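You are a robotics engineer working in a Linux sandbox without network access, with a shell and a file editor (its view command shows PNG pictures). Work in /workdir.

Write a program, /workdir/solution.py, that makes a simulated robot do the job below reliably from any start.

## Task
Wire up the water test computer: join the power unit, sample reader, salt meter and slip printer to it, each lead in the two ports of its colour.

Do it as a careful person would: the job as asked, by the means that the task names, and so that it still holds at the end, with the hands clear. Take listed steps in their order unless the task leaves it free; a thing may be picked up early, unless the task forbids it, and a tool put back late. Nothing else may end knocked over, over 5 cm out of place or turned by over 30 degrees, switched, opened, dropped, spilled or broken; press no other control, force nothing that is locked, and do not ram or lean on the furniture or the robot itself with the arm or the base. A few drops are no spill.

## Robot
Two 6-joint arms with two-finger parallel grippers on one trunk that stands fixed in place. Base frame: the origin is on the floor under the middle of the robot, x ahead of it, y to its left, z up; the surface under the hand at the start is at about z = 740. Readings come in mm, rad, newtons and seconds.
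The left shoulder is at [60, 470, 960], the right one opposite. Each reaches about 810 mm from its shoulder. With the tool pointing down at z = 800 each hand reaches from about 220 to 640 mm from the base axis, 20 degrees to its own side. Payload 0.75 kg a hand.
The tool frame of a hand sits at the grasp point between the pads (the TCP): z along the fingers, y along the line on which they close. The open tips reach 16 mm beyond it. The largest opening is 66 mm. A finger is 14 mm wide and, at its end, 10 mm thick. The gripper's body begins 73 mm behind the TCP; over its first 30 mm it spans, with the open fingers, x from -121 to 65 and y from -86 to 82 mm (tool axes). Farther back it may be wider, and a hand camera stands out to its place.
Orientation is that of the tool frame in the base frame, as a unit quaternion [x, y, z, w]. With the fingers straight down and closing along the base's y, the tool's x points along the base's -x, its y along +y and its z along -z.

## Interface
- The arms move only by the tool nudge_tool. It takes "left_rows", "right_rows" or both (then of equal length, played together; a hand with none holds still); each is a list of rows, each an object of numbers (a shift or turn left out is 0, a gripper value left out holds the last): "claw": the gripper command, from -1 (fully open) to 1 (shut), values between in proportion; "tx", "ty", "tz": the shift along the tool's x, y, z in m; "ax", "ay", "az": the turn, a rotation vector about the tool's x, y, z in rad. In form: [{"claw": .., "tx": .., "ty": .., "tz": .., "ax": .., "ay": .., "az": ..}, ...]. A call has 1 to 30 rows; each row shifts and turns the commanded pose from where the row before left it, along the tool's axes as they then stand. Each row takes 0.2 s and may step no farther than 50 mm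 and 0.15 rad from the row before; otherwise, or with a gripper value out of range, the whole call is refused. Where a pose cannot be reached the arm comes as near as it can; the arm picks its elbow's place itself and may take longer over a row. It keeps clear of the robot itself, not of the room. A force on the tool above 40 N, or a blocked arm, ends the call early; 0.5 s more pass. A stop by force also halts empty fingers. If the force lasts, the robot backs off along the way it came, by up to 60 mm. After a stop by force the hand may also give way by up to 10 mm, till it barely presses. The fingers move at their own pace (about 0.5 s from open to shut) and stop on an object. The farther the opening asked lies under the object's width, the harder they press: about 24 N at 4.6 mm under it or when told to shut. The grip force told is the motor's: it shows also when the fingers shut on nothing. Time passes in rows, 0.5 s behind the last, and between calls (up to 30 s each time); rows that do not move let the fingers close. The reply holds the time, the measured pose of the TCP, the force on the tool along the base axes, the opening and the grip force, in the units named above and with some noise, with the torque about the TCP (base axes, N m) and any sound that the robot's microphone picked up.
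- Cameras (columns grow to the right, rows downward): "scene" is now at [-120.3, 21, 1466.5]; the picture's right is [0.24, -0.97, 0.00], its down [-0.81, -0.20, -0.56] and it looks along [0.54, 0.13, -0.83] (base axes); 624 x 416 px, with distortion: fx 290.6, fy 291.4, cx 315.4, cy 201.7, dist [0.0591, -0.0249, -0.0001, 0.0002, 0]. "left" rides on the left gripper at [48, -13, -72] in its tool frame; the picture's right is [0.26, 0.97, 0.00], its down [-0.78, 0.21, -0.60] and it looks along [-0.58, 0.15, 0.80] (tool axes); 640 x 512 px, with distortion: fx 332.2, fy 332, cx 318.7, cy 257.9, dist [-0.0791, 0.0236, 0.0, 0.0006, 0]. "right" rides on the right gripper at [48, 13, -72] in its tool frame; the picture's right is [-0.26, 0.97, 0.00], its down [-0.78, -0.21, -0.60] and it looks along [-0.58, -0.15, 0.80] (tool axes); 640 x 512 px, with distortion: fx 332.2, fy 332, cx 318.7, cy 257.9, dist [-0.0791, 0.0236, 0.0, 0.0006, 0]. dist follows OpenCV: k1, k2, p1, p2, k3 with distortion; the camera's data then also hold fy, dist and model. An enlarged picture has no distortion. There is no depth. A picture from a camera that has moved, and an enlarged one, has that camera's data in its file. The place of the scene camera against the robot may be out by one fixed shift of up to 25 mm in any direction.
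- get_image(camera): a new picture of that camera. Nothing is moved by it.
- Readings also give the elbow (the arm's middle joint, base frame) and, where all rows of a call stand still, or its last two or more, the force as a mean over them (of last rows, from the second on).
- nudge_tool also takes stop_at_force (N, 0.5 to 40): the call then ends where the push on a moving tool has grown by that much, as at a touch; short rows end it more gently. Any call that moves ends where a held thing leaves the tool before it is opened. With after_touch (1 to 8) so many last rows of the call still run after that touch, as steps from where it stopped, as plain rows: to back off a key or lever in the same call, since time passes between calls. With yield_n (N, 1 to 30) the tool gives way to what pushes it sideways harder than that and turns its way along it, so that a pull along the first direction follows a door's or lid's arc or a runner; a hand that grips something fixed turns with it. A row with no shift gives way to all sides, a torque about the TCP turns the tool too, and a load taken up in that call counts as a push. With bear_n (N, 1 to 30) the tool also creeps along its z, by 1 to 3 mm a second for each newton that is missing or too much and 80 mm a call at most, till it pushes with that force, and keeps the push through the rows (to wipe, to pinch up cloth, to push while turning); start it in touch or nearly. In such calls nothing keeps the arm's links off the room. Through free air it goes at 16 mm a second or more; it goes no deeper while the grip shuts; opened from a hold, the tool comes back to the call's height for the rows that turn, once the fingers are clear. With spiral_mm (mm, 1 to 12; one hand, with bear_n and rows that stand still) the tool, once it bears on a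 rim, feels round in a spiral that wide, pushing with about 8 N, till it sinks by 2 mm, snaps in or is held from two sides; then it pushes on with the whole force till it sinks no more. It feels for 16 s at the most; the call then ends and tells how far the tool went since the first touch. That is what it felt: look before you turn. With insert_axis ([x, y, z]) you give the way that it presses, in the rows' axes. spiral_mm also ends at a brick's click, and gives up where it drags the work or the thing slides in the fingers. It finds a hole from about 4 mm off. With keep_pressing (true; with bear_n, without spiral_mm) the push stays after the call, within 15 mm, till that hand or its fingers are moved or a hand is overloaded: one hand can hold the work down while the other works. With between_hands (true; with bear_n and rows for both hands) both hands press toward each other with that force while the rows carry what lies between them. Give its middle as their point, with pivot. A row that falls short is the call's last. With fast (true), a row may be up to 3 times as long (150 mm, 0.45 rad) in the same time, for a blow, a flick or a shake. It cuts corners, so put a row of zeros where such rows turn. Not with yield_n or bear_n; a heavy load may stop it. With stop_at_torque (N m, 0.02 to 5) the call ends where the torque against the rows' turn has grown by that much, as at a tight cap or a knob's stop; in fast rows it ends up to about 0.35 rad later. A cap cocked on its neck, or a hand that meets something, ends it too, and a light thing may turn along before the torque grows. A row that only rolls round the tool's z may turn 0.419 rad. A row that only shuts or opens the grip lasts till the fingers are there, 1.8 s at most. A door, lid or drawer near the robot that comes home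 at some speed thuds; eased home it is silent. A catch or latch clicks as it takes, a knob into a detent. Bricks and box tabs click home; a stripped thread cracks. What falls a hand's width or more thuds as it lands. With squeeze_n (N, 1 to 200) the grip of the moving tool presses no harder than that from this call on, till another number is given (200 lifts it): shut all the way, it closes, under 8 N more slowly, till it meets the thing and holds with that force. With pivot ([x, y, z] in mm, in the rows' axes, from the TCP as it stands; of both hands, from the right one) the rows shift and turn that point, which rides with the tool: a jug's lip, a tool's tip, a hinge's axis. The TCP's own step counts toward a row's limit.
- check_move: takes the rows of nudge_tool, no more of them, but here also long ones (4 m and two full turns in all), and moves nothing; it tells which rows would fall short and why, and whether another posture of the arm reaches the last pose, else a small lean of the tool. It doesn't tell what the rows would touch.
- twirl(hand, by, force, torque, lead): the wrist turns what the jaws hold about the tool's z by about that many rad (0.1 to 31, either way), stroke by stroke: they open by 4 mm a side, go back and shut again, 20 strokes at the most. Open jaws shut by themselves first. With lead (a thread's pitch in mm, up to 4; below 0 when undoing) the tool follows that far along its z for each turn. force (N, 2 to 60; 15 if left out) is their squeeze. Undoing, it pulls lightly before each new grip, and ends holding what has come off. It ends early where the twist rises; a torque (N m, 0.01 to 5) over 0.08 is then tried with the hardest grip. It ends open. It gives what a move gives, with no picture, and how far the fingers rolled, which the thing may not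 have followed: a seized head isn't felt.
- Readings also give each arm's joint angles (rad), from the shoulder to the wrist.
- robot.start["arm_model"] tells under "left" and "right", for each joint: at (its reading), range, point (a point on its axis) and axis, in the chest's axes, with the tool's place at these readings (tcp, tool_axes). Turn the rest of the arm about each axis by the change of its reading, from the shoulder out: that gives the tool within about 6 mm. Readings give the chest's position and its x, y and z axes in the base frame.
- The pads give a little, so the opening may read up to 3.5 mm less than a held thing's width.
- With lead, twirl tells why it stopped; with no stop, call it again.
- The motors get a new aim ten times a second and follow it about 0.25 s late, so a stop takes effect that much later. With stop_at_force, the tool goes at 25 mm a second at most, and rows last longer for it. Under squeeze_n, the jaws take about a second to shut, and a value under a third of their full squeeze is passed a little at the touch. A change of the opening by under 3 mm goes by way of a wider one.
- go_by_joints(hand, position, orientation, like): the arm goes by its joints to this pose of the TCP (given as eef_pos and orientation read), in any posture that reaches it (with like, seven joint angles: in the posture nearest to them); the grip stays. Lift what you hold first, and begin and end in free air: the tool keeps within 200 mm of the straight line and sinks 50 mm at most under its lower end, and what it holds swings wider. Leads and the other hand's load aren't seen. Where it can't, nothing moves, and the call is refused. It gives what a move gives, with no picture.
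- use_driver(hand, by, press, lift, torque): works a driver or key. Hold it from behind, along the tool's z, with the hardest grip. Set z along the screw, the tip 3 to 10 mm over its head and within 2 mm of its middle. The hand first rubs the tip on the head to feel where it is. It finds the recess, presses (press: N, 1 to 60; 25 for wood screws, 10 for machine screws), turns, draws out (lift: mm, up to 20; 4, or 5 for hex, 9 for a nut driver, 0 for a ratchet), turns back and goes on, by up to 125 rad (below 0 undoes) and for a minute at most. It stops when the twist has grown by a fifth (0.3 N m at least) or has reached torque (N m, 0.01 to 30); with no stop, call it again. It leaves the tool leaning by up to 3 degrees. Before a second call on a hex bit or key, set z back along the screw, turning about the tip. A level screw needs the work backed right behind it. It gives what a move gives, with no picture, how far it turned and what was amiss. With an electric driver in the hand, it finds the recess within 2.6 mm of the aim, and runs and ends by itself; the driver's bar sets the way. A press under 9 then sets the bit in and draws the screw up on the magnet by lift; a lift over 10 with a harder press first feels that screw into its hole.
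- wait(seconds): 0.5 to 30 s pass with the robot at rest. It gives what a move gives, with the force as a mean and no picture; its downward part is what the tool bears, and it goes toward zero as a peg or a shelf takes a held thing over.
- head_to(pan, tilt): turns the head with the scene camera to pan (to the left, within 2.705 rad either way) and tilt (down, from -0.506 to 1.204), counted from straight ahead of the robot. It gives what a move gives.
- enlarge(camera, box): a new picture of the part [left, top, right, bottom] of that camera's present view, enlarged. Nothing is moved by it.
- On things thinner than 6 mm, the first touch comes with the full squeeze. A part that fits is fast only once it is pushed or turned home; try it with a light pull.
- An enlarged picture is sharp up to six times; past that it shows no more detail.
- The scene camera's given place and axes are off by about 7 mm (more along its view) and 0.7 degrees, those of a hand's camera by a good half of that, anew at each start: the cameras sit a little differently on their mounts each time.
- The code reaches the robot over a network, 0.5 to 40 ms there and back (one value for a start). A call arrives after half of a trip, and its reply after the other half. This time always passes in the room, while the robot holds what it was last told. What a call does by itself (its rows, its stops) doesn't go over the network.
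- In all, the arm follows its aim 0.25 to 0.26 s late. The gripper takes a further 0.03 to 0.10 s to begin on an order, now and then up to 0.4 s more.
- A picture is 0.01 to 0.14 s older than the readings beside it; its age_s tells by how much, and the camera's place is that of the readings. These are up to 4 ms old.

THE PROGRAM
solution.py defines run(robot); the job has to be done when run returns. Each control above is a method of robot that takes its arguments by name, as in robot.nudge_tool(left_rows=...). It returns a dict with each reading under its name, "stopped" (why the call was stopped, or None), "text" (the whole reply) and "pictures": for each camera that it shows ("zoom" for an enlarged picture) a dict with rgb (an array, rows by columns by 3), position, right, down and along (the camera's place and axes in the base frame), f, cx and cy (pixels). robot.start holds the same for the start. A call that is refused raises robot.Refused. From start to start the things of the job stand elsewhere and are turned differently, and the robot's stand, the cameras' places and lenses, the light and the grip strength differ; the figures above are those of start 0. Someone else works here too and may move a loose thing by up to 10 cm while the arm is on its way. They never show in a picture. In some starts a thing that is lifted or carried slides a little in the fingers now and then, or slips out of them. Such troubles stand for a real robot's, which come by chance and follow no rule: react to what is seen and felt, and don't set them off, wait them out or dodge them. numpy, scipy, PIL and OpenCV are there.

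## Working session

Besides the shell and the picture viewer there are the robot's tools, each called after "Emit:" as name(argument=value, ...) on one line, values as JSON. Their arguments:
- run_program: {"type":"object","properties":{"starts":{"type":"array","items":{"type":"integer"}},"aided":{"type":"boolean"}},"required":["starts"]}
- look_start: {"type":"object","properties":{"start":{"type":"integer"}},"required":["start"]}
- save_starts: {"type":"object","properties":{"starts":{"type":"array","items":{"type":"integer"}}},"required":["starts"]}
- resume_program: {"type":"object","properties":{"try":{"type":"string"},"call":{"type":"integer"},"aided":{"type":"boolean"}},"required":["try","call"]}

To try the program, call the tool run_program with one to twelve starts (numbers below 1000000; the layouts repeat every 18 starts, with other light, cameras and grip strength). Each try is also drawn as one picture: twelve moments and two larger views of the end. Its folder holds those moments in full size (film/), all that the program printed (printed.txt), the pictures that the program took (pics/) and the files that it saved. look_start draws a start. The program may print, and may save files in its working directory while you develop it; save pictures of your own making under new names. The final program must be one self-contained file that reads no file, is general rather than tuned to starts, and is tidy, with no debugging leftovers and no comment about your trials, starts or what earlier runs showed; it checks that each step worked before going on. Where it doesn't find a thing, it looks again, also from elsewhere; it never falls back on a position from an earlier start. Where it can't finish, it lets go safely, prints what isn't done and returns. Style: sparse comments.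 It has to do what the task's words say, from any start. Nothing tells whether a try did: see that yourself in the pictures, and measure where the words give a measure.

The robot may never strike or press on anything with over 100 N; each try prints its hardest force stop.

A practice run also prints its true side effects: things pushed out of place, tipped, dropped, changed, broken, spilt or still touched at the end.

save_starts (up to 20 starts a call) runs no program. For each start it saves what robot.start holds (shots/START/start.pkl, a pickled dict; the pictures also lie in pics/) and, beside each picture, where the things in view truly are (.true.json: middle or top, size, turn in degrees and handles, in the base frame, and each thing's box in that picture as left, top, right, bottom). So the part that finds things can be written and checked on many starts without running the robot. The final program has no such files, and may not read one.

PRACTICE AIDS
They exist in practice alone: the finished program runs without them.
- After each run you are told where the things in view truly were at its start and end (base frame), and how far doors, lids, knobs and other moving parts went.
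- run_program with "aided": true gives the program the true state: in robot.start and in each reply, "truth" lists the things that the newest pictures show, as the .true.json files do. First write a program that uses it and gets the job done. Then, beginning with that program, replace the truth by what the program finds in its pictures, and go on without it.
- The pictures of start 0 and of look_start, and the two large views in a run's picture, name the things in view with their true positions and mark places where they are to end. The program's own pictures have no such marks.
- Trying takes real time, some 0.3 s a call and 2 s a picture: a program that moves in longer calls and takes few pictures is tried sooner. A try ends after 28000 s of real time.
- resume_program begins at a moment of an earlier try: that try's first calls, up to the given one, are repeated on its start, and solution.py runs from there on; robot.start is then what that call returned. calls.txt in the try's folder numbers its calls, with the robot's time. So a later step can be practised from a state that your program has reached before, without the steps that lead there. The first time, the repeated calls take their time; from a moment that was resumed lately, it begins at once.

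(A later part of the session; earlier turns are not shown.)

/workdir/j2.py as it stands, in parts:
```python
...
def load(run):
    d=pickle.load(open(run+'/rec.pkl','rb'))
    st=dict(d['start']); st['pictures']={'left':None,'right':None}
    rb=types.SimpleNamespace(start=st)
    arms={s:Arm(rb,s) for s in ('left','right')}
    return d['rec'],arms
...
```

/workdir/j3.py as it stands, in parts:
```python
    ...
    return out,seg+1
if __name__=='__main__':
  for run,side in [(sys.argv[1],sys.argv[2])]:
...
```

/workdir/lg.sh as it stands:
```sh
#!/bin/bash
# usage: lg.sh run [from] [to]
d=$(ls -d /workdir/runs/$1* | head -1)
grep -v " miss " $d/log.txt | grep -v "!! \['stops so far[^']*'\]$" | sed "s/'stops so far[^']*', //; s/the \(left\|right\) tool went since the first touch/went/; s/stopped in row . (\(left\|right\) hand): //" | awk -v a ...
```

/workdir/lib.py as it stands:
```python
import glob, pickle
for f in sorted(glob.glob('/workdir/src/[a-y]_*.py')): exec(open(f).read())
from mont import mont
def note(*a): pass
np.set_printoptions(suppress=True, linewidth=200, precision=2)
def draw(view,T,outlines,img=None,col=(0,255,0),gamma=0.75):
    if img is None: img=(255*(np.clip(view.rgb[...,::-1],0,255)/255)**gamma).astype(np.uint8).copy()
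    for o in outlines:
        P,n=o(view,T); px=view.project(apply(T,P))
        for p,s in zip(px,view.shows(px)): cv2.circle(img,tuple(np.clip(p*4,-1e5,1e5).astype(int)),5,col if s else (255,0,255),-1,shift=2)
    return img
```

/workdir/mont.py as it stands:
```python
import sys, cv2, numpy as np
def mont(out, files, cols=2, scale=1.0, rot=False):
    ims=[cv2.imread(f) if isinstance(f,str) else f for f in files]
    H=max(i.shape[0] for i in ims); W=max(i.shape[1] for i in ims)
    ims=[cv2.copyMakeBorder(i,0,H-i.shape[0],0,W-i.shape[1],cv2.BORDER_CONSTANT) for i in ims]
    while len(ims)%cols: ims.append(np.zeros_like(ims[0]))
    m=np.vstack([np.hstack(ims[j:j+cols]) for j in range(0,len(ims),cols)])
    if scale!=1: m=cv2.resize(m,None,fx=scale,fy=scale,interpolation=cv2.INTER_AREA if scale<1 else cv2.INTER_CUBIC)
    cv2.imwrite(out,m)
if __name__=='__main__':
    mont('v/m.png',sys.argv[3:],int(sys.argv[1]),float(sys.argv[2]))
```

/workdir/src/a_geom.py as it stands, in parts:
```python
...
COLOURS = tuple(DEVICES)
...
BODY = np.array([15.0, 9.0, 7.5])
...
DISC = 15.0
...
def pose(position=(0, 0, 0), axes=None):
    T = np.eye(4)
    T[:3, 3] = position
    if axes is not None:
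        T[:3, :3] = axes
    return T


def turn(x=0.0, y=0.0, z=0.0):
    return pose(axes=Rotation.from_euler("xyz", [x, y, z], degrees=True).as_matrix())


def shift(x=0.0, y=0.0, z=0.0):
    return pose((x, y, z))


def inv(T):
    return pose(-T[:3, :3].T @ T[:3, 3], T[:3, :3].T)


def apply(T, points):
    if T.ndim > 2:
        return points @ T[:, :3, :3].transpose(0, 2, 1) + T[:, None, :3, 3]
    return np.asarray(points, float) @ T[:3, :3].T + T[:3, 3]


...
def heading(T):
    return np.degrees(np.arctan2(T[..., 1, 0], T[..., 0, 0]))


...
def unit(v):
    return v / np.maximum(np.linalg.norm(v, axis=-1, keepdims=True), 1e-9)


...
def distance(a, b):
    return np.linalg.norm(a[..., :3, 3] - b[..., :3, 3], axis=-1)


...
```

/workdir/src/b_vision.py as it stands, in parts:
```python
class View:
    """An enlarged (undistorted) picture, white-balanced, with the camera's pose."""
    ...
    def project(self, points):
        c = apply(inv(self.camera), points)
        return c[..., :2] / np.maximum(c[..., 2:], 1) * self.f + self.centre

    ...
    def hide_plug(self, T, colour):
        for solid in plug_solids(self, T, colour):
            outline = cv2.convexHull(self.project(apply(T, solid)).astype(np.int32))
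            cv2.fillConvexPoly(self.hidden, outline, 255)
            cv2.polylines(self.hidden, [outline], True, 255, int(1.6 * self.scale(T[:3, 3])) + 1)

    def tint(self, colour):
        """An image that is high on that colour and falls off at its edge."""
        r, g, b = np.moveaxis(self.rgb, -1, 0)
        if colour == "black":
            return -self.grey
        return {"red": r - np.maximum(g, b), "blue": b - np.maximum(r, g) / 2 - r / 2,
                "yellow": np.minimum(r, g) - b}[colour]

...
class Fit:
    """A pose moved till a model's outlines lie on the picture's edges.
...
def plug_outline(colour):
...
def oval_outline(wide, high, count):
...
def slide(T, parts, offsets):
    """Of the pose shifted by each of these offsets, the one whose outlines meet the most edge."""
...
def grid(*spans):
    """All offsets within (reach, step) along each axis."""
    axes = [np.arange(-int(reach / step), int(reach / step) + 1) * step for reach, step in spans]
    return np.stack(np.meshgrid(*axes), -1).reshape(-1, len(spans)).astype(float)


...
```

View /workdir/v/m.png

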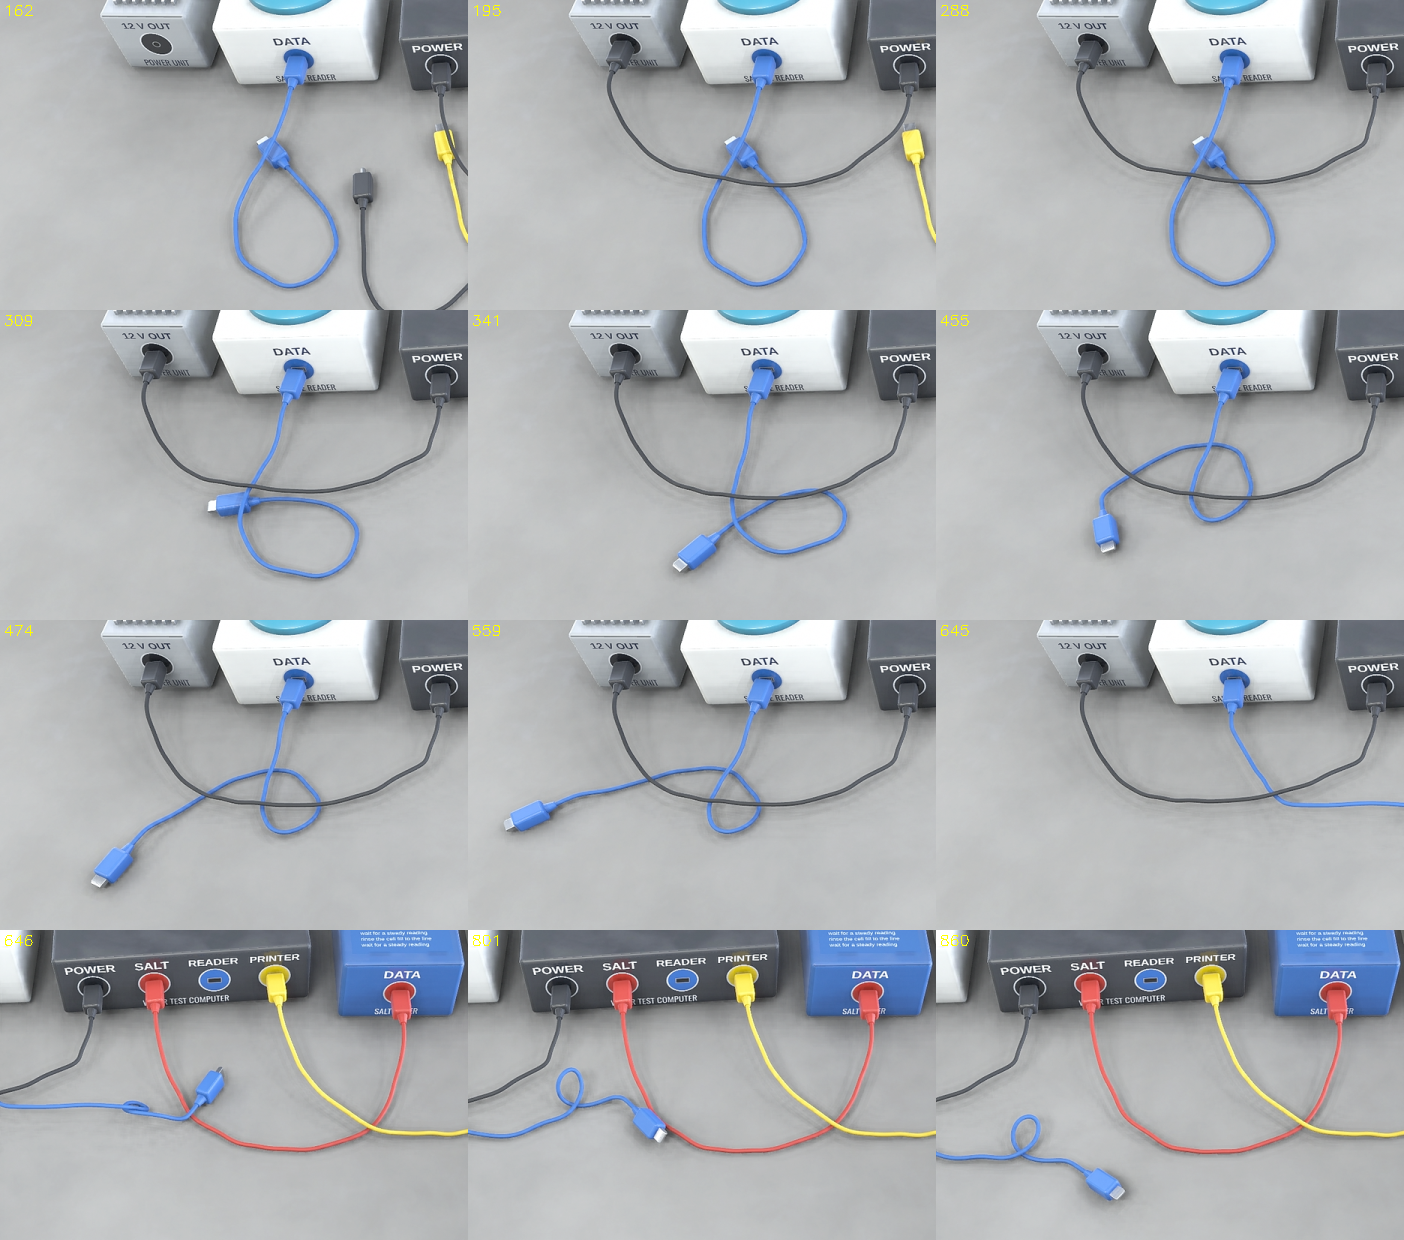

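```bash
cd /workdir; ls; ls shots | tr '\n' ' '; ls shots/0 shots/0/pics; python3 - <<'E'
import json
d=json.load(open('shots/0/pics/000_scene.true.json'))
print(json.dumps(d)[:1500])
E
cat t7.py | head -60
```

```text
D.pkl
__pycache__
an1.py
an2.py
an3.py
an4.py
build.sh
ctl.py
d_task_v1.py
exp1.py
exp2.py
j1.py
j2.py
j3.py
j4.py
j5.py
j6.py
kin.py
lg.sh
lib.py
mont.py
old
pics
runs
shots
solution.py
src
start0
t1.py
t2.py
t3.py
t4.py
t5.py
t6.py
t7.py
t8.py
tiles.py
tmap.py
v
0 1 10 11 12 13 14 15 16 17 2 3 4 5 6 7 8 9 shots/0:
pics
start.pkl

shots/0/pics:
000_left.json
000_left.png
000_left.true.json
000_right.json
000_right.png
000_right.true.json
000_scene.json
000_scene.png
000_scene.true.json
{"time_s": 0.0, "things": [{"name": "blue lead", "centre": [258.0, 400.0, 743.0], "corners": [[190.0, 372.0, 740.0], [315.0, 289.0, 747.0], [379.0, 429.0, 747.0], [240.0, 471.0, 742.0]], "top_z": 748.0, "box": [202, 172, 268, 220]}, {"name": "blue plug", "centre": [399.0, 420.0, 747.0], "size": [18.0, 15.0, 49.0], "yaw": -115.0, "tilt": 90, "foot_top_z": [740.0, 755.0], "box": [232, 163, 245, 173]}, {"name": "blue plug", "centre": [335.0, 280.0, 747.0], "size": [18.0, 15.0, 49.0], "yaw": -115.0, "tilt": 90, "foot_top_z": [740.0, 755.0], "box": [267, 186, 280, 198]}, {"name": "black lead", "centre": [325.0, 88.0, 743.0], "corners": [[258.0, 120.0, 742.0], [307.0, 16.0, 742.0], [448.0, 67.0, 747.0], [375.0, 200.0, 747.0]], "top_z": 748.0, "box": [301, 177, 359, 228]}, {"name": "black plug", "centre": [395.0, 211.0, 747.0], "size": [18.0, 15.0, 50.0], "yaw": -60.0, "tilt": 90, "foot_top_z": [740.0, 755.0], "box": [296, 175, 303, 187]}, {"name": "black plug", "centre": [469.0, 77.0, 747.0], "size": [18.0, 15.0, 50.0], "yaw": -66.0, "tilt": 90, "foot_top_z": [740.0, 755.0], "box":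 [342, 165, 349, 177]}, {"name": "yellow lead", "centre": [286.0, 43.0, 744.0], "corners": [[220.0, 74.0, 744.0], [260.0, -26.0, 742.0], [400.0, -7.0, 747.0], [362.0, 142.0, 747.0]], "top_z": 748.0, "box": [318, 194, 373, 244]}, {"name": "yellow plug", "centre": [386.0, 149.0, 747.0], "size": [18.0, 15.0, 53.0], "yaw": -75.0, "tilt": 90, "foot_top_z": [740.0, 755.0], "box": [315, 180, 321, 194]}, {"name":
from lib import *
import json,time
class R:
    Refused=Exception
    def check_move(self,**k): return {'text':''}
DEV={'black':'power unit','blue':'sample reader','red':'salt meter','yellow':'slip printer'}
for s in range(18):
    r=R(); r.start=pickle.load(open(f'shots/{s}/start.pkl','rb')); job=Job(r); b=job.bench
    T={}
    for f in glob.glob(f'shots/{s}/pics/*.true.json'):
        for t in json.load(open(f))['things']: T.setdefault(t['name'],{})[tuple(t['centre'])]=t
    P=lambda t: pose(t['centre'])@turn(z=t['yaw']+90)
    C=P(list(T['test computer'].values())[0]); C[2,3]=780
    for c,o,d in (('black',93,390),('red',31,-222),('blue',-31,240),('yellow',-93,-375)):
        p=Port(c,C@shift(-75,o)); p.on_computer=True; b.ports.append(p)
        D=P(list(T[DEV[c]].values())[0])@shift(-75) if DEV[c] in T else pose((C[0,3]-80,C[1,3]+d,0)); D[2,3]=780
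        b.ports.append(Port(c,D))
    o='%2d'%s
    for c in COLOURS:
        plugs=sorted((P(t)@shift(-4) for t in T[c+' plug'].values()),key=lambda T:T[1,3])
        for plug,port in zip(plugs,b.ports_of(c)):
            w=sorted(job.direct_ways(plug[None],port),key=lambda w:w[0][0])
            if w and w[0][0][0]<100: o+=' %s%d:%-4.1f'%(w[0][1].side[0],round(np.degrees(np.arcsin(w[0][2][0,2]))),w[0][0][0])
            else:
                k=min((strain(b,a,port.place@shift(-15)@grasp_frame(t))[0],a.side[0],t) for a in job.arms for t in PORT_TILTS)
                o+=' *%s%d:%-3.0f'%(k[1],k[2],k[0])
        o+=' |'
    print(o)
```

```bash
cd /workdir; cat > layouts.py <<'E'
from lib import *
import json
DEV={'black':'power unit','blue':'sample reader','red':'salt meter','yellow':'slip printer'}
def load(s):
    T={}
    for f in glob.glob(f'shots/{s}/pics/*.true.json'):
        for t in json.load(open(f))['things']: T.setdefault(t['name'],{})[tuple(t['centre'])]=t
    P=lambda t: pose(t['centre'])@turn(z=t['yaw']+90)
    C=P(list(T['test computer'].values())[0]); C[2,3]=780
    ports={};plugs={}
    for c,o,d in (('black',93,390),('red',31,-222),('blue',-31,240),('yellow',-93,-375)):
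        D=P(list(T[DEV[c]].values())[0])@shift(-75) if DEV[c] in T else pose((C[0,3]-80,C[1,3]+d,0)); D[2,3]=780
        ports[c]=sorted([C@shift(-75,o),D],key=lambda T:T[1,3])
        plugs[c]=sorted((P(t)@shift(-4) for t in T[c+' plug'].values()),key=lambda T:T[1,3])
    return ports,plugs,T
if __name__=='__main__':
    BGR=dict(black=(30,30,30),blue=(255,80,0),red=(0,0,230),yellow=(0,190,220))
    ims=[]
    for s in range(18):
        ports,plugs,T=load(s)
        im=np.full((190,470,3),235,np.uint8); px=lambda p:(int((620-p[1])*0.4),int((620-p[0])*0.4))
        for c in COLOURS:
            for P in ports[c]: cv2.circle(im,px(P[:3,3]),5,BGR[c],-1)
            for P in plugs[c]: cv2.arrowedLine(im,px(apply(P,[-25,0,0])),px(apply(P,[25,0,0])),BGR[c],3,tipLength=.3)
            if len(plugs[c])==2:
                a,b=plugs[c]; L=T.get(c+' lead')
                if L:
                    k=list(L.values())[0]['corners']; 
                    mid=np.mean(sorted(k,key=lambda q:q[0])[:2],0)
                    q=np.array([apply(a,[-25,0,0]),apply(a,[-230,0,0]),apply(b,[-230,0,0]),apply(b,[-25,0,0])])
                    t=np.linspace(0,1,30)[:,None]; cv=(1-t)**3*q[0]+3*t*(1-t)**2*q[1]+3*t*t*(1-t)*q[2]+t**3*q[3]
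                    cv2.polylines(im,[np.array([px(p) for p in cv])],False,BGR[c],1)
        cv2.putText(im,str(s),(3,15),0,.5,(0,120,0),2); cv2.rectangle(im,(0,0),(469,189),(0,0,0)); ims.append(im)
    cv2.imwrite('v/m.png',np.vstack([np.hstack(ims[i:i+3]) for i in range(0,18,3)]))
E
python3 layouts.py
```

```text
(no output)
```

View /workdir/v/m.png

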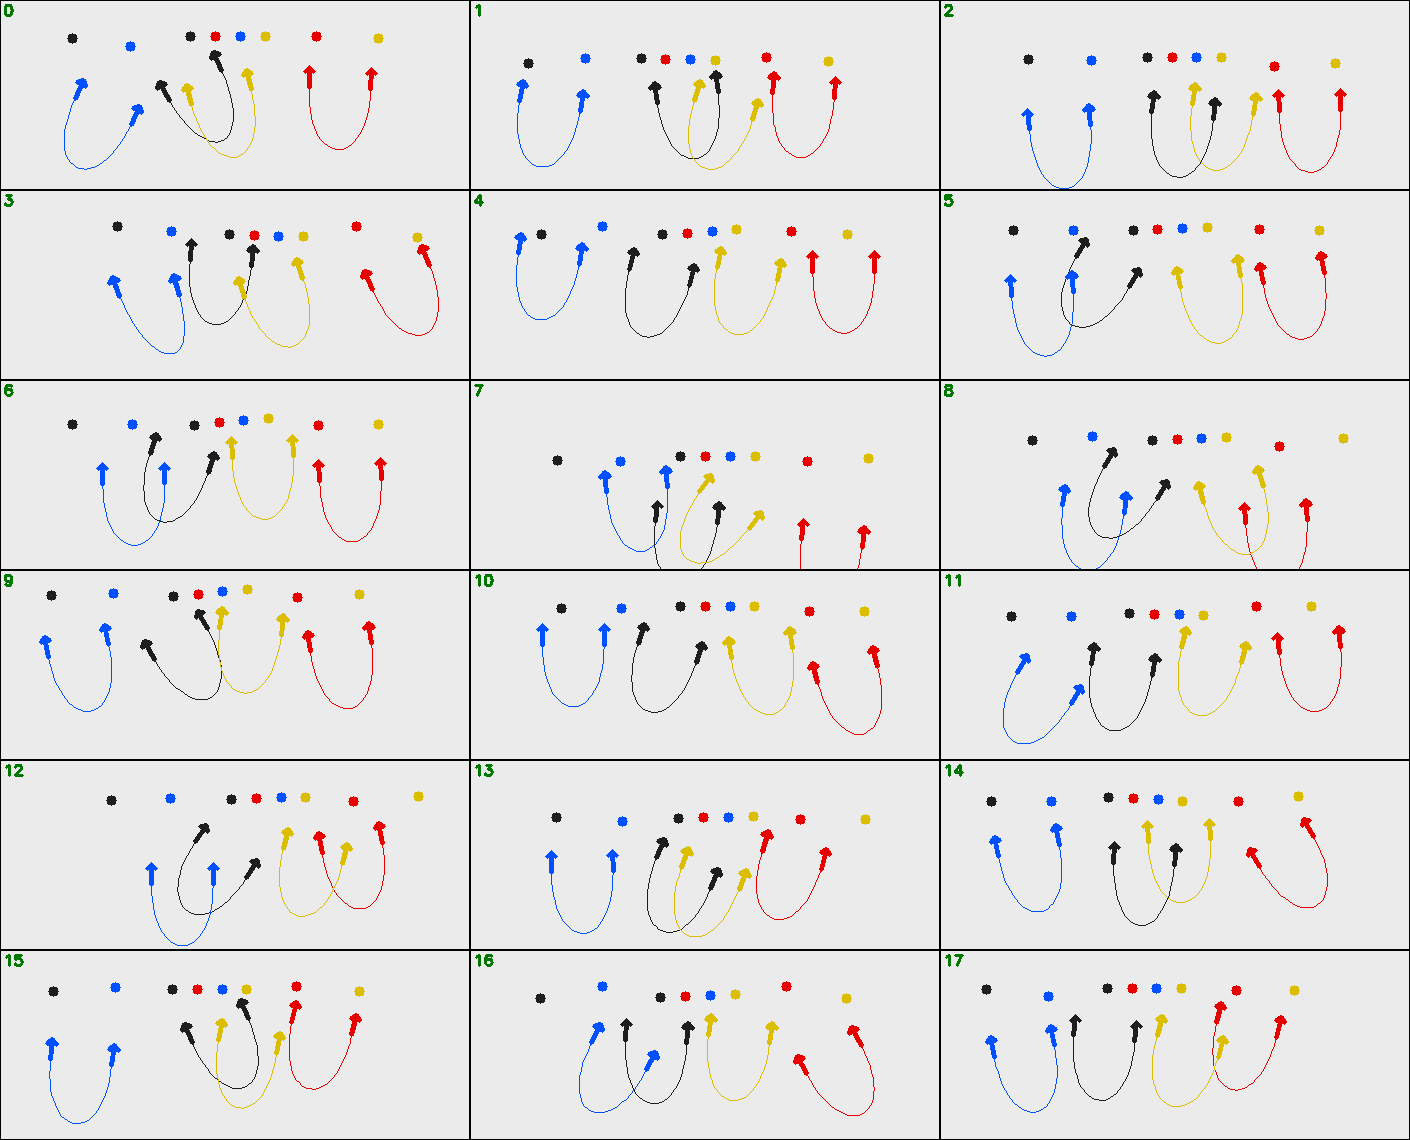

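```bash
cd /workdir; python3 - <<'E'
import pickle,cv2,numpy as np
from mont import mont
ims=[]
for n in (162,288,309,341,645,988):
    p=pickle.load(open('runs/016_start9/dbg/s%03d.pkl'%n,'rb')); im=(255*(p['rgb'][...,::-1]/255)**0.75).astype(np.uint8)
    a=cv2.resize(im[50:150,350:440],None,fx=2.5,fy=2.5,interpolation=cv2.INTER_CUBIC); cv2.putText(a,str(n),(3,15),0,.5,(0,0,255)); ims.append(a)
top=np.hstack(ims)
fs=['runs/016_start9/dbg/%03d.jpg'%k for k in (128,130,132,134,136,138)]
b=np.vstack([np.hstack([cv2.resize(cv2.imread(f),(450,360)) for f in fs[i:i+3]]) for i in (0,3)])
cv2.imwrite('v/m.png',np.vstack([top,b]))
E
cat runs/016_start9/printed.txt | head -30
```

```text
Trouble: the blue plug lies otherwise than it seemed.
Trouble: the left arm fell short.
Trouble: the blue plug lies otherwise than it seemed.
Trouble: the plug did not snap into the blue port of the computer.
Trouble: the fingers did not close cleanly on the blue plug.
Trouble: the fingers did not close cleanly on the blue plug.
Trouble: no blue plug lies where it was seen.
All four leads are plugged in.
```

View /workdir/v/m.png

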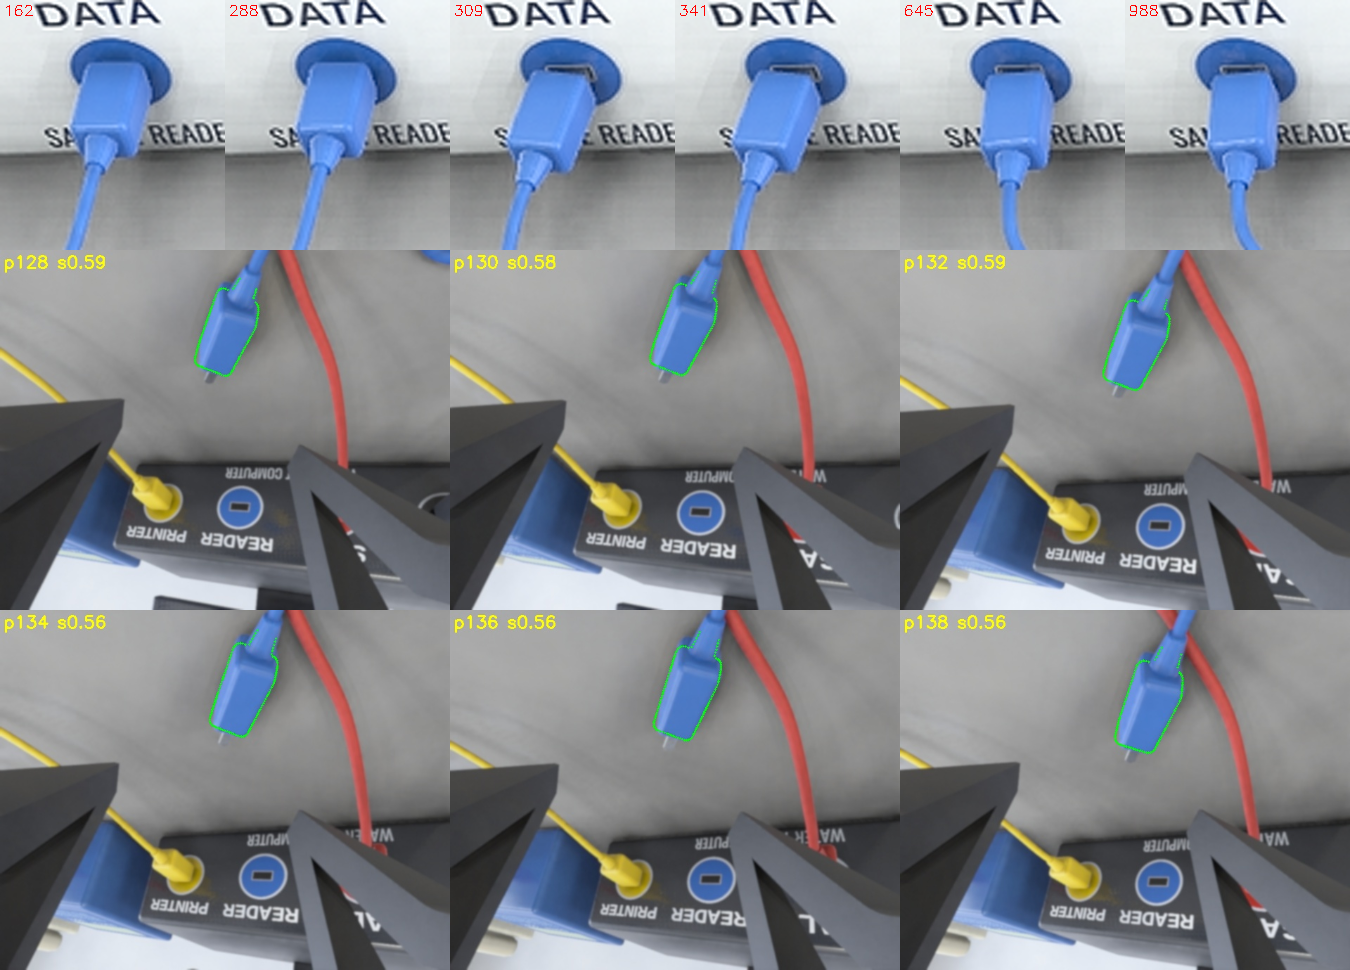

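```bash
cd /workdir; python3 - <<'E'
import pickle,cv2,numpy as np
from mont import mont
rows=[]
for off,box in ((0,(55,150,545,624)),(1,(55,150,85,164))):
  ims=[]
  for n in (162,195,309,559,645,988):
    p=pickle.load(open('runs/016_start9/dbg/s%03d.pkl'%(n+off),'rb')); im=(255*(p['rgb'][...,::-1]/255)**0.6).astype(np.uint8)
    a=cv2.resize(im[box[0]:box[1],box[2]:box[3]],None,fx=2.8,fy=2.8,interpolation=cv2.INTER_CUBIC); cv2.putText(a,str(n),(3,15),0,.5,(0,0,255)); ims.append(a)
  rows.append(np.hstack(ims))
print(im.shape)
cv2.imwrite('v/m.png',np.vstack(rows))
E
grep -n -i -E "pop|heard" runs/016_start9/calls.txt | head; sed -n 290,310p runs/016_start9/calls.txt | cut -c1-200; grep -l "pop" runs/*/log.txt
```

```text
(414, 624, 3)
290 396.6 s enlarge
291 399.2 s check_move
292 401.5 s nudge_tool
293 401.5 s enlarge
294 403.4 s nudge_tool
295 403.4 s enlarge
296 404.9 s nudge_tool
297 408.7 s nudge_tool
298 409.9 s nudge_tool
299 410.0 s enlarge
300 412.0 s nudge_tool
301 412.0 s enlarge
302 413.5 s nudge_tool
303 417.6 s nudge_tool
304 418.3 s nudge_tool
305 418.3 s enlarge
306 418.5 s enlarge
307 419.7 s nudge_tool
308 422.7 s nudge_tool
309 422.7 s enlarge
310 422.8 s enlarge
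runs/013_start9/log.txt
```

View /workdir/v/m.png

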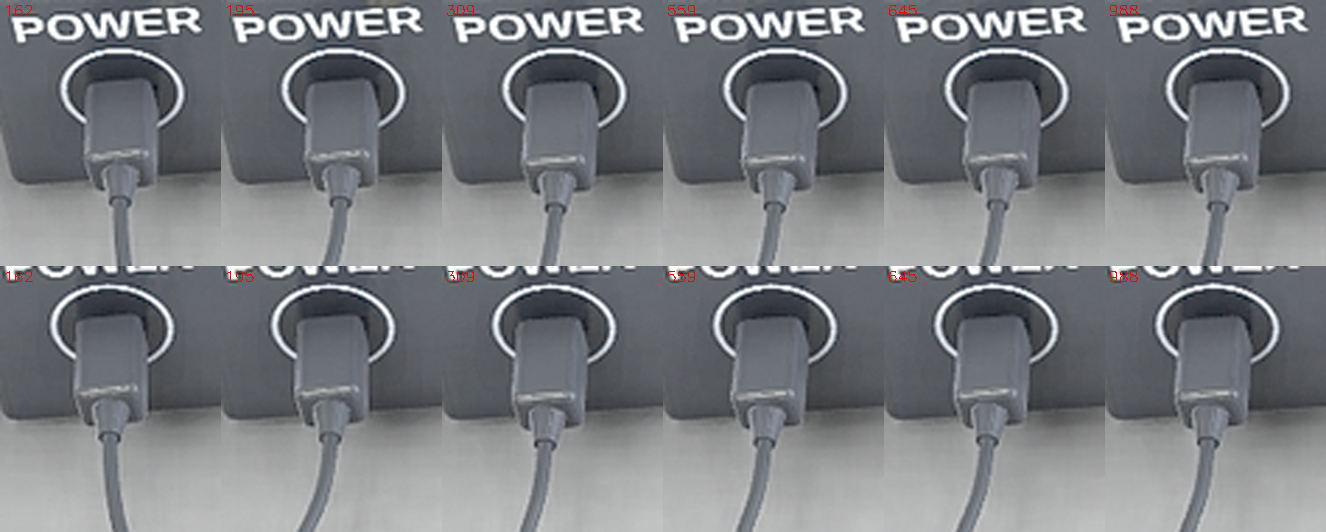

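```bash
cd /workdir; d=runs/016_start9/dbg; python3 mont.py 3 0.7 $d/060.jpg $d/061.jpg $d/062.jpg $d/067.jpg $d/075.jpg $d/042.jpg; W=200 ./lg.sh 016 198 226 | grep -E "plug|grip|TOW"; W=200 ./lg.sh 016 344 362 | grep -E "plug|grip|TOW"
```

```text
#200 p42 plug yellow 0.98 0.94 [1.0 6.3 -0.2 1.5 0.3 -2.2]
#202 p43 plug2 [-0.8 -0.8 -0.2 1.2 -0.2 -0.2] 0.98 clutter True (10, 10, 11, 9, 13, 32, 46, 48, 41, 43, 33, 36, 29, 29, 23, 28)
#205 p43 grip -7.00 0 18.20
#209 p44 plug yellow 0.99 0.96 [1.6 -1.7 -0.0 0.5 0.8 1.4]
#211 p45 plug2 [-1.0 -0.6 0.1 1.3 -0.2 -0.1] 0.98 clutter True (10, 21, 42, 56, 57, 53, 51, 45, 47, 43, 38, 35, 26, 20, 25, 45)
#215 p45 grip -23.00 -6 16.80
#215 p45 TOW
#220 p46 plug yellow 0.98 0.96 [3.0 3.4 0.6 0.5 0.9 1.1]
#222 p47 plug2 [-1.3 0.3 -0.5 1.0 -0.4 -0.2] 0.98 clutter True (12, 14, 12, 10, 8, 6, 3, 1, 0, 0, 20, 38, 47, 40, 39, 43)
#225 p47 grip -1.00 6 17.20
#346 p75 plug red 0.90 0.87 [-4.7 3.9 1.0 -0.2 2.3 -4.1]
#348 p76 plug2 [0.0 -0.6 0.3 0.1 0.4 -0.0] 0.85 clutter True (1, 1, 17, 34, 36, 50, 49, 44, 44, 43, 41, 33, 7, 0, 0, 0)
#351 p76 grip -17.00 0 16.90
#351 p76 TOW
#356 p77 plug red 0.90 0.96 [1.2 -2.5 -1.0 0.1 0.6 2.0]
#358 p78 plug2 [0.2 1.5 0.7 0.3 0.9 -0.0] 0.98 clutter False (13, 13, 16, 22, 22, 21, 13, 5, 0, 0, 0, 0, 0, 0, 0, 17)
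#361 p78 grip 5.00 0 16.90
```

View /workdir/v/m.png

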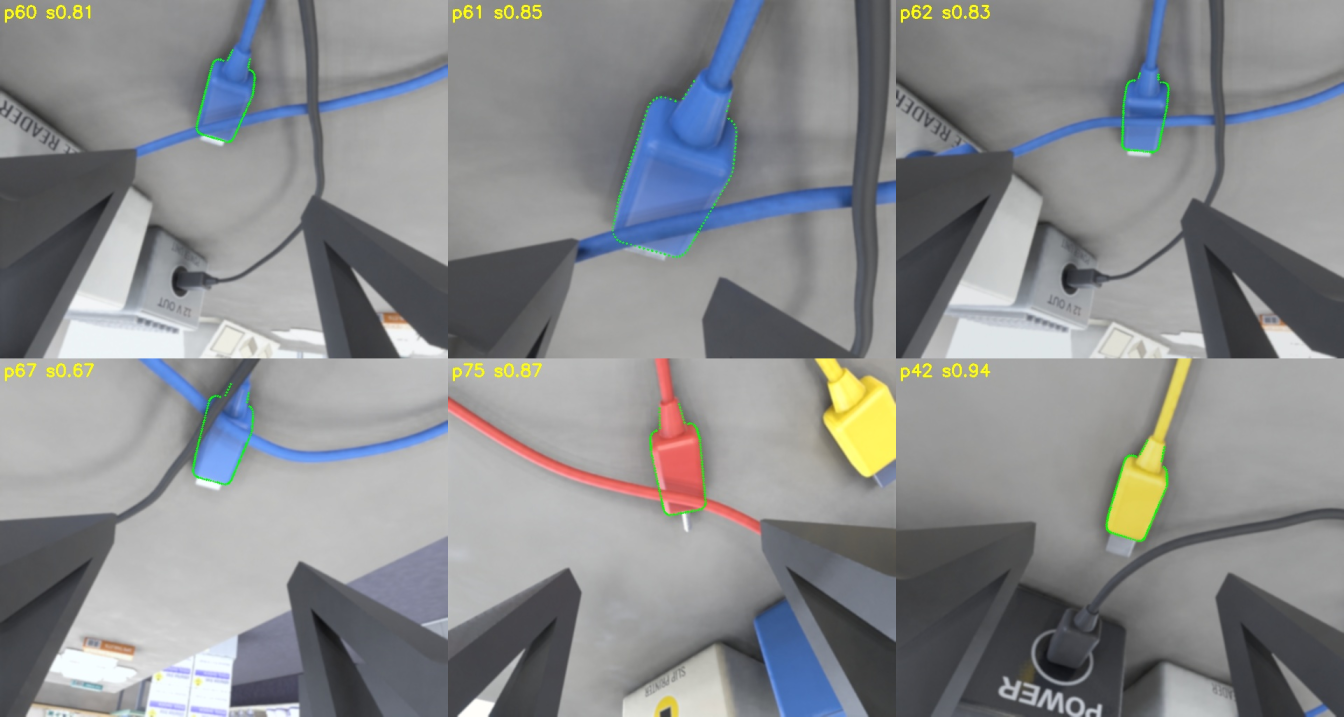

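```bash
cd /workdir; cat lib.py; grep -h "ports" runs/01[0-6]*/log.txt | cut -c1-250; for d in runs/01[0-6]*; do echo $d $(ls $d/dbg 2>/dev/null | grep -c '^s'); done
```

```text
import glob, pickle
for f in sorted(glob.glob('/workdir/src/[a-y]_*.py')): exec(open(f).read())
from mont import mont
def note(*a): pass
np.set_printoptions(suppress=True, linewidth=200, precision=2)
def draw(view,T,outlines,img=None,col=(0,255,0),gamma=0.75):
    if img is None: img=(255*(np.clip(view.rgb[...,::-1],0,255)/255)**gamma).astype(np.uint8).copy()
    for o in outlines:
        P,n=o(view,T); px=view.project(apply(T,P))
        for p,s in zip(px,view.shows(px)): cv2.circle(img,tuple(np.clip(p*4,-1e5,1e5).astype(int)),5,col if s else (255,0,255),-1,shift=2)
    return img
#24 p0 ports (<515 426 780 y0>, <544 129 780 y0>, <517 279 780 y0>, <544 6 780 y0>, <544 -181 780 y0>, <544 68 780 y0>, <540 -327 780 y0>, <544 -54 780 y0>)
#19 p0 ports (<404 418 780 y0>, <418 107 780 y0>, <404 259 780 y0>, <420 -18 780 y0>, <407 -214 780 y0>, <419 44 779 y0>, <414 -370 780 y0>, <420 -81 780 y0>)
#19 p0 ports (<563 483 780 y0>, <541 180 780 y0>, <545 331 780 y0>, <555 56 780 y0>, <543 -134 780 y0>, <548 118 780 y0>, <554 -291 780 y0>, <563 -6 780 y0>)
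#19 p0 ports (<563 483 780 y0>, <541 180 780 y0>, <545 331 780 y0>, <555 56 780 y0>, <544 -134 780 y0>, <548 118 780 y0>, <554 -291 780 y0>, <563 -6 780 y0>)
#19 p0 ports (<563 483 780 y0>, <541 180 780 y0>, <545 331 780 y0>, <555 56 780 y0>, <543 -134 780 y0>, <548 118 780 y0>, <554 -291 780 y0>, <563 -6 780 y0>)
runs/010_start15 0
runs/010_start18 0
runs/010_start7 0
runs/011_start19 0
runs/011_start20 0
runs/011_start25 0
runs/011_start27 0
runs/011_start31 0
runs/011_start32 0
runs/012_start0 48
runs/013_start7 66
runs/013_start9 81
runs/014_start9 0
runs/015_start9 9
runs/016_start9 99
```

```bash
cd /workdir; cat >> src/b_vision.py <<'E'


def fit_seated(view, colour, guess, reach):
    """A port with a plug in it: the fits of the port's rim and of the plug."""
    hidden = view.hidden.copy()
    rim = [(view, -view.rgb.min(2), oval_outline(DISC - 0.2, DISC - 0.2, 72))]
    sight = unit(guess[:3, 3] - view.camera[:3, 3])
    across = unit(np.cross(sight, [0, 0, 1]))
    place = slide(guess, rim, grid((reach, 0.7), (reach, 0.7)) @ [across, np.cross(sight, across)])
    view.hide_plug(place @ shift(-BODY[0]), colour)
    port = Fit(place, rim, (6, 6, 6, 1, 1, 3), (1.5, 1, 0.8))
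    view.hidden = hidden
    parts = [(view, view.tint(colour), plug_outline(colour))]
    place = slide(port.pose @ shift(-BODY[0] - 5), parts, grid((7, 0.5), (2, 0.5)) @ port.pose[:3, :2].T)
    return port, Fit(place, parts, (5, 0.7, 0.2, 1, 0.5, 4), (1.5, 1, 0.8))
E
cat > t9.py <<'E'
from layouts import *
import re,sys
ims=[]
for run,s in (('012_start0',0),('013_start7',7),('013_start9',9),('016_start9',9)):
    true,_,_=load(s)
    line=[l for l in open(f'runs/{run}/log.txt') if ' ports ' in l][0]
    P=[pose([float(v) for v in m]) for m in re.findall(r'<(-?\d+) (-?\d+) (-?\d+)',line)]
    ports=[]
    for k,T in enumerate(P):
        c=COLOURS[k//2]; t=min(true[c],key=lambda t:distance(t,T)); ports.append((c,T@turn(z=heading(t))))
    fs=sorted(glob.glob(f'runs/{run}/dbg/s*.pkl'))
    for j in range(len(fs)-3,max(len(fs)-30,10),-9):
        views=[View(pickle.load(open(f,'rb'))) for f in fs[j:j+3]]
        o=f'{run} {fs[j][-7:-4]}'
        for c,T in ports:
            v=min(views,key=lambda v:np.abs(v.project(T[:3,3])-v.centre*0-v.size/2)[0])
            a,b=fit_seated(v,c,T,8)
            d=(inv(a.pose)@b.pose)[:3,3]+[15,0,0]
            o+=' | %s %.1f %.2f %.2f'%(c[:3],d[0],a.support,b.support)
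            if j==len(fs)-3:
                im=draw(v,b.pose,[plug_outline(c)]); im=draw(v,a.pose,[oval_outline(15,15,40)],im,(0,0,255)); x,y=v.project(a.pose[:3,3]).astype(int)
                im=np.pad(im,((60,60),(60,60),(0,0)))[y+40:y+115,x+30:x+90]; ims.append(cv2.resize(im,None,fx=2.5,fy=2.5,interpolation=cv2.INTER_CUBIC))
        print(o)
mont('v/m.png',ims,8)
E
python3 t9.py
```

```text
012_start0 474 | bla 1.0 0.66 0.21 | bla 1.0 0.58 0.18 | blu 0.9 0.94 0.52 | blu 1.4 0.47 0.47 | red 1.5 0.56 0.38 | red 1.9 0.54 0.56 | yel 1.4 0.69 0.30 | yel 1.9 0.37 0.58
012_start0 394 | bla 1.0 0.65 0.21 | bla 1.0 0.57 0.17 | blu 1.0 0.96 0.52 | blu 1.5 0.47 0.52 | red 1.7 0.55 0.35 | red 2.0 0.55 0.01 | yel -10.1 0.65 0.11 | yel 0.9 0.31 0.59
012_start0 293 | bla 1.1 0.66 0.19 | bla 3.1 0.51 0.16 | blu 1.0 0.98 0.49 | blu -8.5 0.37 0.14 | red 1.9 0.61 0.36 | red 2.0 0.52 0.01 | yel -10.1 0.65 0.11 | yel 1.7 0.28 0.54
013_start7 590 | bla -0.0 0.95 0.45 | bla -0.3 0.63 0.21 | blu -1.0 0.71 0.54 | blu 0.7 0.57 0.40 | red -2.7 0.26 0.15 | red -0.7 0.60 0.47 | yel -0.4 0.90 0.53 | yel 0.6 0.49 0.58
013_start7 506 | bla 0.0 0.96 0.42 | bla -0.4 0.63 0.21 | blu -1.0 0.71 0.54 | blu 1.0 0.56 0.39 | red -0.4 0.19 0.16 | red -0.6 0.60 0.47 | yel -0.5 0.91 0.54 | yel 0.6 0.48 0.55
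013_start7 427 | bla 0.1 0.95 0.41 | bla -0.3 0.63 0.20 | blu -0.9 0.72 0.53 | blu 1.3 0.54 0.56 | red -0.7 0.12 0.15 | red -0.6 0.61 0.44 | yel -8.7 0.99 0.12 | yel 0.6 0.47 0.60
013_start9 769 | bla -3.3 0.86 0.28 | bla -0.5 0.85 0.22 | blu -1.6 0.75 0.58 | blu -8.8 0.71 0.18 | red 4.9 0.25 0.09 | red -0.2 0.74 0.45 | yel -0.0 0.82 0.45 | yel 0.7 0.60 0.55
013_start9 746 | bla -3.3 0.85 0.27 | bla -0.2 0.84 0.23 | blu -1.4 0.75 0.58 | blu -8.8 0.71 0.19 | red 4.4 0.18 0.11 | red 0.5 0.73 0.44 | yel -0.0 0.81 0.46 | yel 0.7 0.59 0.56
013_start9 671 | bla -3.3 0.83 0.28 | bla 0.6 0.87 0.26 | blu -1.4 0.75 0.58 | blu -8.8 0.83 0.16 | red 1.8 0.19 0.21 | red 0.4 0.77 0.41 | yel 0.3 0.83 0.44 | yel 0.4 0.70 0.54
016_start9 988 | bla -1.3 0.97 0.26 | bla -3.3 0.86 0.23 | blu -6.3 0.72 0.82 | blu 1.0 0.78 0.49 | red -1.6 0.90 0.49 | red 0.0 0.77 0.53 | yel -2.6 0.87 0.54 | yel -1.9 0.67 0.67
016_start9 913 | bla -1.3 0.96 0.25 | bla 2.8 0.87 0.25 | blu -6.4 0.73 0.80 | blu -8.8 0.80 0.15 | red -1.7 0.88 0.49 | red -0.2 0.77 0.46 | yel -2.6 0.87 0.53 | yel -1.9 0.68 0.64
016_start9 859 | bla -1.3 0.96 0.23 | bla 3.5 0.87 0.25 | blu -6.4 0.73 0.82 | blu -8.7 0.79 0.15 | red -1.6 0.88 0.49 | red -0.2 0.77 0.43 | yel -2.6 0.88 0.54 | yel -1.9 0.65 0.63
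```

View /workdir/v/m.png

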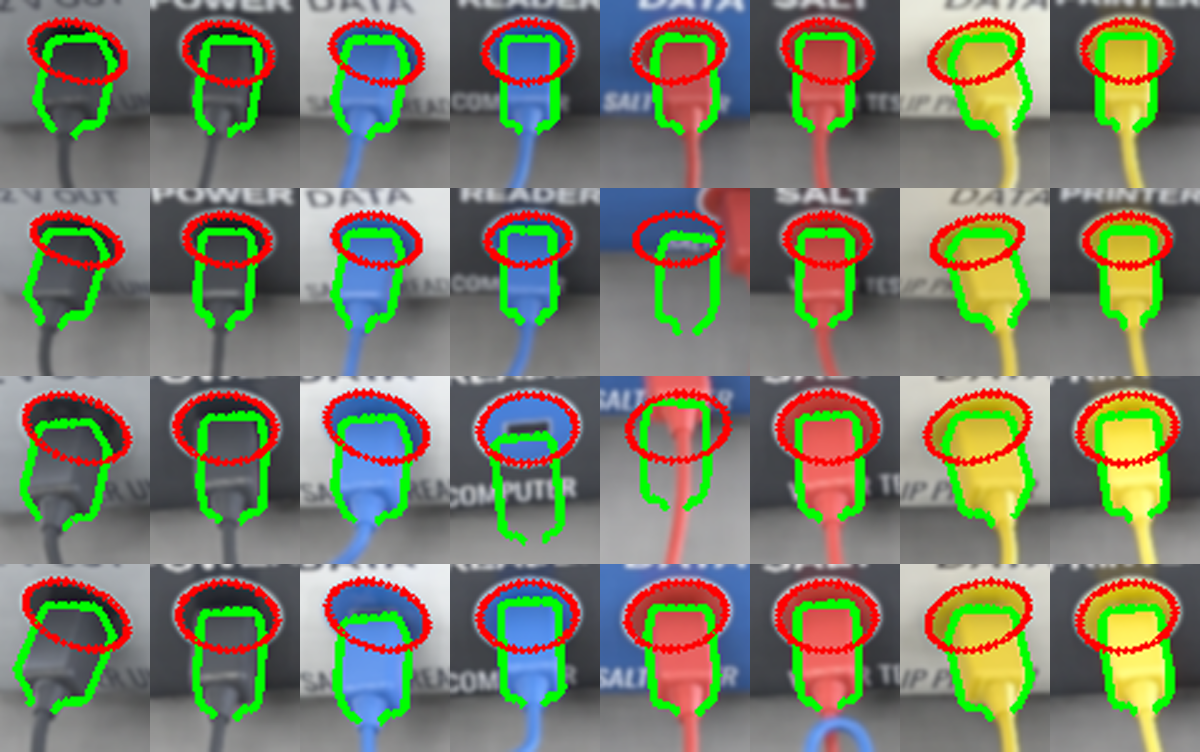

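```bash
cd /workdir; python3 - <<'E'
import pickle,cv2,numpy as np
rows=[]
for run,n in (('013_start9',769),('016_start9',988)):
    ims=[]
    for off,x in ((1,125),(1,207),(1,368),(1,533),(2,None)):
        p=pickle.load(open('runs/%s/dbg/s%03d.pkl'%(run,n+off),'rb')); im=(255*(p['rgb'][...,::-1]/255)**0.8).astype(np.uint8)
        if x is None: x=275
        a=cv2.resize(im[35:135,x-40:x+40],None,fx=3.4,fy=3.4,interpolation=cv2.INTER_CUBIC); ims.append(a)
    rows.append(np.hstack(ims))
cv2.imwrite('v/m.png',np.vstack(rows))
E
W=120 ./lg.sh 016 268 288 | grep -E "enter|seat|!!|near";  W=120 ./lg.sh 016 420 436 | grep -E "enter|seat|!!|near"; W=120 ./lg.sh 016 70 200 | grep -E "seat"
```

```text
#268 p55 seat [12.4 1.7 -1.3] [-10.2 -8.5 5.7] False
#271 p56 near [-0.6 -1.3 -0.1 0.0 -0.1 0.1] 0.99 68 tip [-25.0 0.1 -2.4 -0.1 1.4 -0.3]
#273 p57 near [0.7 1.1 0.4 0.0 0.1 0.1] 0.00 24 tip [-8.1 -0.1 3.0 0.5 -0.5 0.2]
#275 p58 near [0.5 1.6 0.4 0.0 0.1 0.0] 0.00 23 tip [-1.8 -2.7 -0.1 -0.5 0.2 -0.1]
#276 p58 enter [3.3 0.8 0.6] [-13.2 -15.6 4.8]
#277 p58 enter [4.7 1.4 -0.0] [-13.2 -16.9 4.8]
#278 p58 enter [5.7 1.8 -0.0] [11.6 18.8 -7.0]
#279 p59 near [0.6 2.0 0.2 0.0 0.1 0.0] 0.00 29 tip [6.7 0.2 -0.6 0.1 -0.6 0.9]
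#280 p59 seat [10.1 2.7 -0.6] [-16.4 -18.9 5.1] False
#281 p59 seat [12.3 3.2 -1.1] [-22.9 -24.6 8.8] False
#282 p59 seat [13.9 3.3 -1.2] [-22.2 -24.8 9.7] False
#283 p59 !! ['heard: snap']
#283 p59 seat [15.7 3.3 -0.9] [-3.3 2.7 7.0] True
#420 p92 near [-0.6 1.1 0.3 -0.0 1.0 0.2] 0.99 81 tip [-8.2 -1.3 -0.3 -0.1 -0.8 -0.4]
#422 p93 near [-0.4 0.5 0.4 0.0 0.4 -0.0] 1.00 71 tip [-1.0 -1.0 -0.9 -0.1 -0.4 0.3]
#423 p93 enter [2.5 0.6 -0.3] [-12.8 -4.8 1.8]
#424 p93 enter [3.5 0.8 -0.4] [-13.8 -5.1 3.7]
#425 p93 enter [3.9 0.9 -0.4] [-14.5 -4.6 2.6]
#426 p93 enter [4.5 0.8 -0.7] [10.9 6.6 -5.4]
#427 p93 enter [4.2 0.8 -0.3] [-2.8 0.5 -10.6]
#428 p93 enter [4.5 0.7 -0.7] [9.0 6.3 -3.4]
#429 p93 enter [5.1 0.7 -0.5] [-13.2 -5.0 4.7]
#430 p94 near [-0.1 0.5 -0.0 0.0 -0.6 -0.1] 1.00 38 tip [5.2 0.2 -0.5 -0.0 0.7 0.3]
#431 p94 seat [9.2 0.4 -0.4] [-12.1 -3.8 8.5] False
#432 p94 seat [9.9 0.9 -0.6] [-23.1 -7.6 8.8] False
#433 p94 !! ['heard: snap']
#433 p94 seat [12.8 1.0 -0.5] [-21.1 -6.9 7.4] True
#82 p17 seat [7.1 0.4 -1.1] [-23.4 13.8 7.9] False
#83 p17 seat [9.4 0.6 -1.3] [-23.0 13.2 6.0] False
#84 p17 seat [9.7 0.7 -1.3] [-22.2 13.6 6.0] True
#117 p25 seat [7.8 0.3 -0.7] [-17.9 -13.7 4.1] False
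#118 p25 seat [9.2 0.4 -0.8] [-21.6 -16.1 6.8] False
#119 p25 seat [11.8 0.5 -0.7] [-16.4 -11.3 8.8] False
#120 p25 seat [13.2 0.9 -0.7] [-21.4 -15.6 7.9] True
#155 p33 seat [6.5 -1.0 -0.7] [-21.3 4.3 8.5] False
#156 p33 seat [8.9 -0.8 -0.8] [-21.8 6.8 9.6] False
#157 p33 seat [9.4 -0.6 -0.6] [-22.5 6.0 6.9] True
#189 p41 seat [7.5 0.1 -1.3] [-23.5 -1.6 7.2] False
#190 p41 seat [10.4 0.5 -1.2] [-21.9 0.6 6.4] True
```

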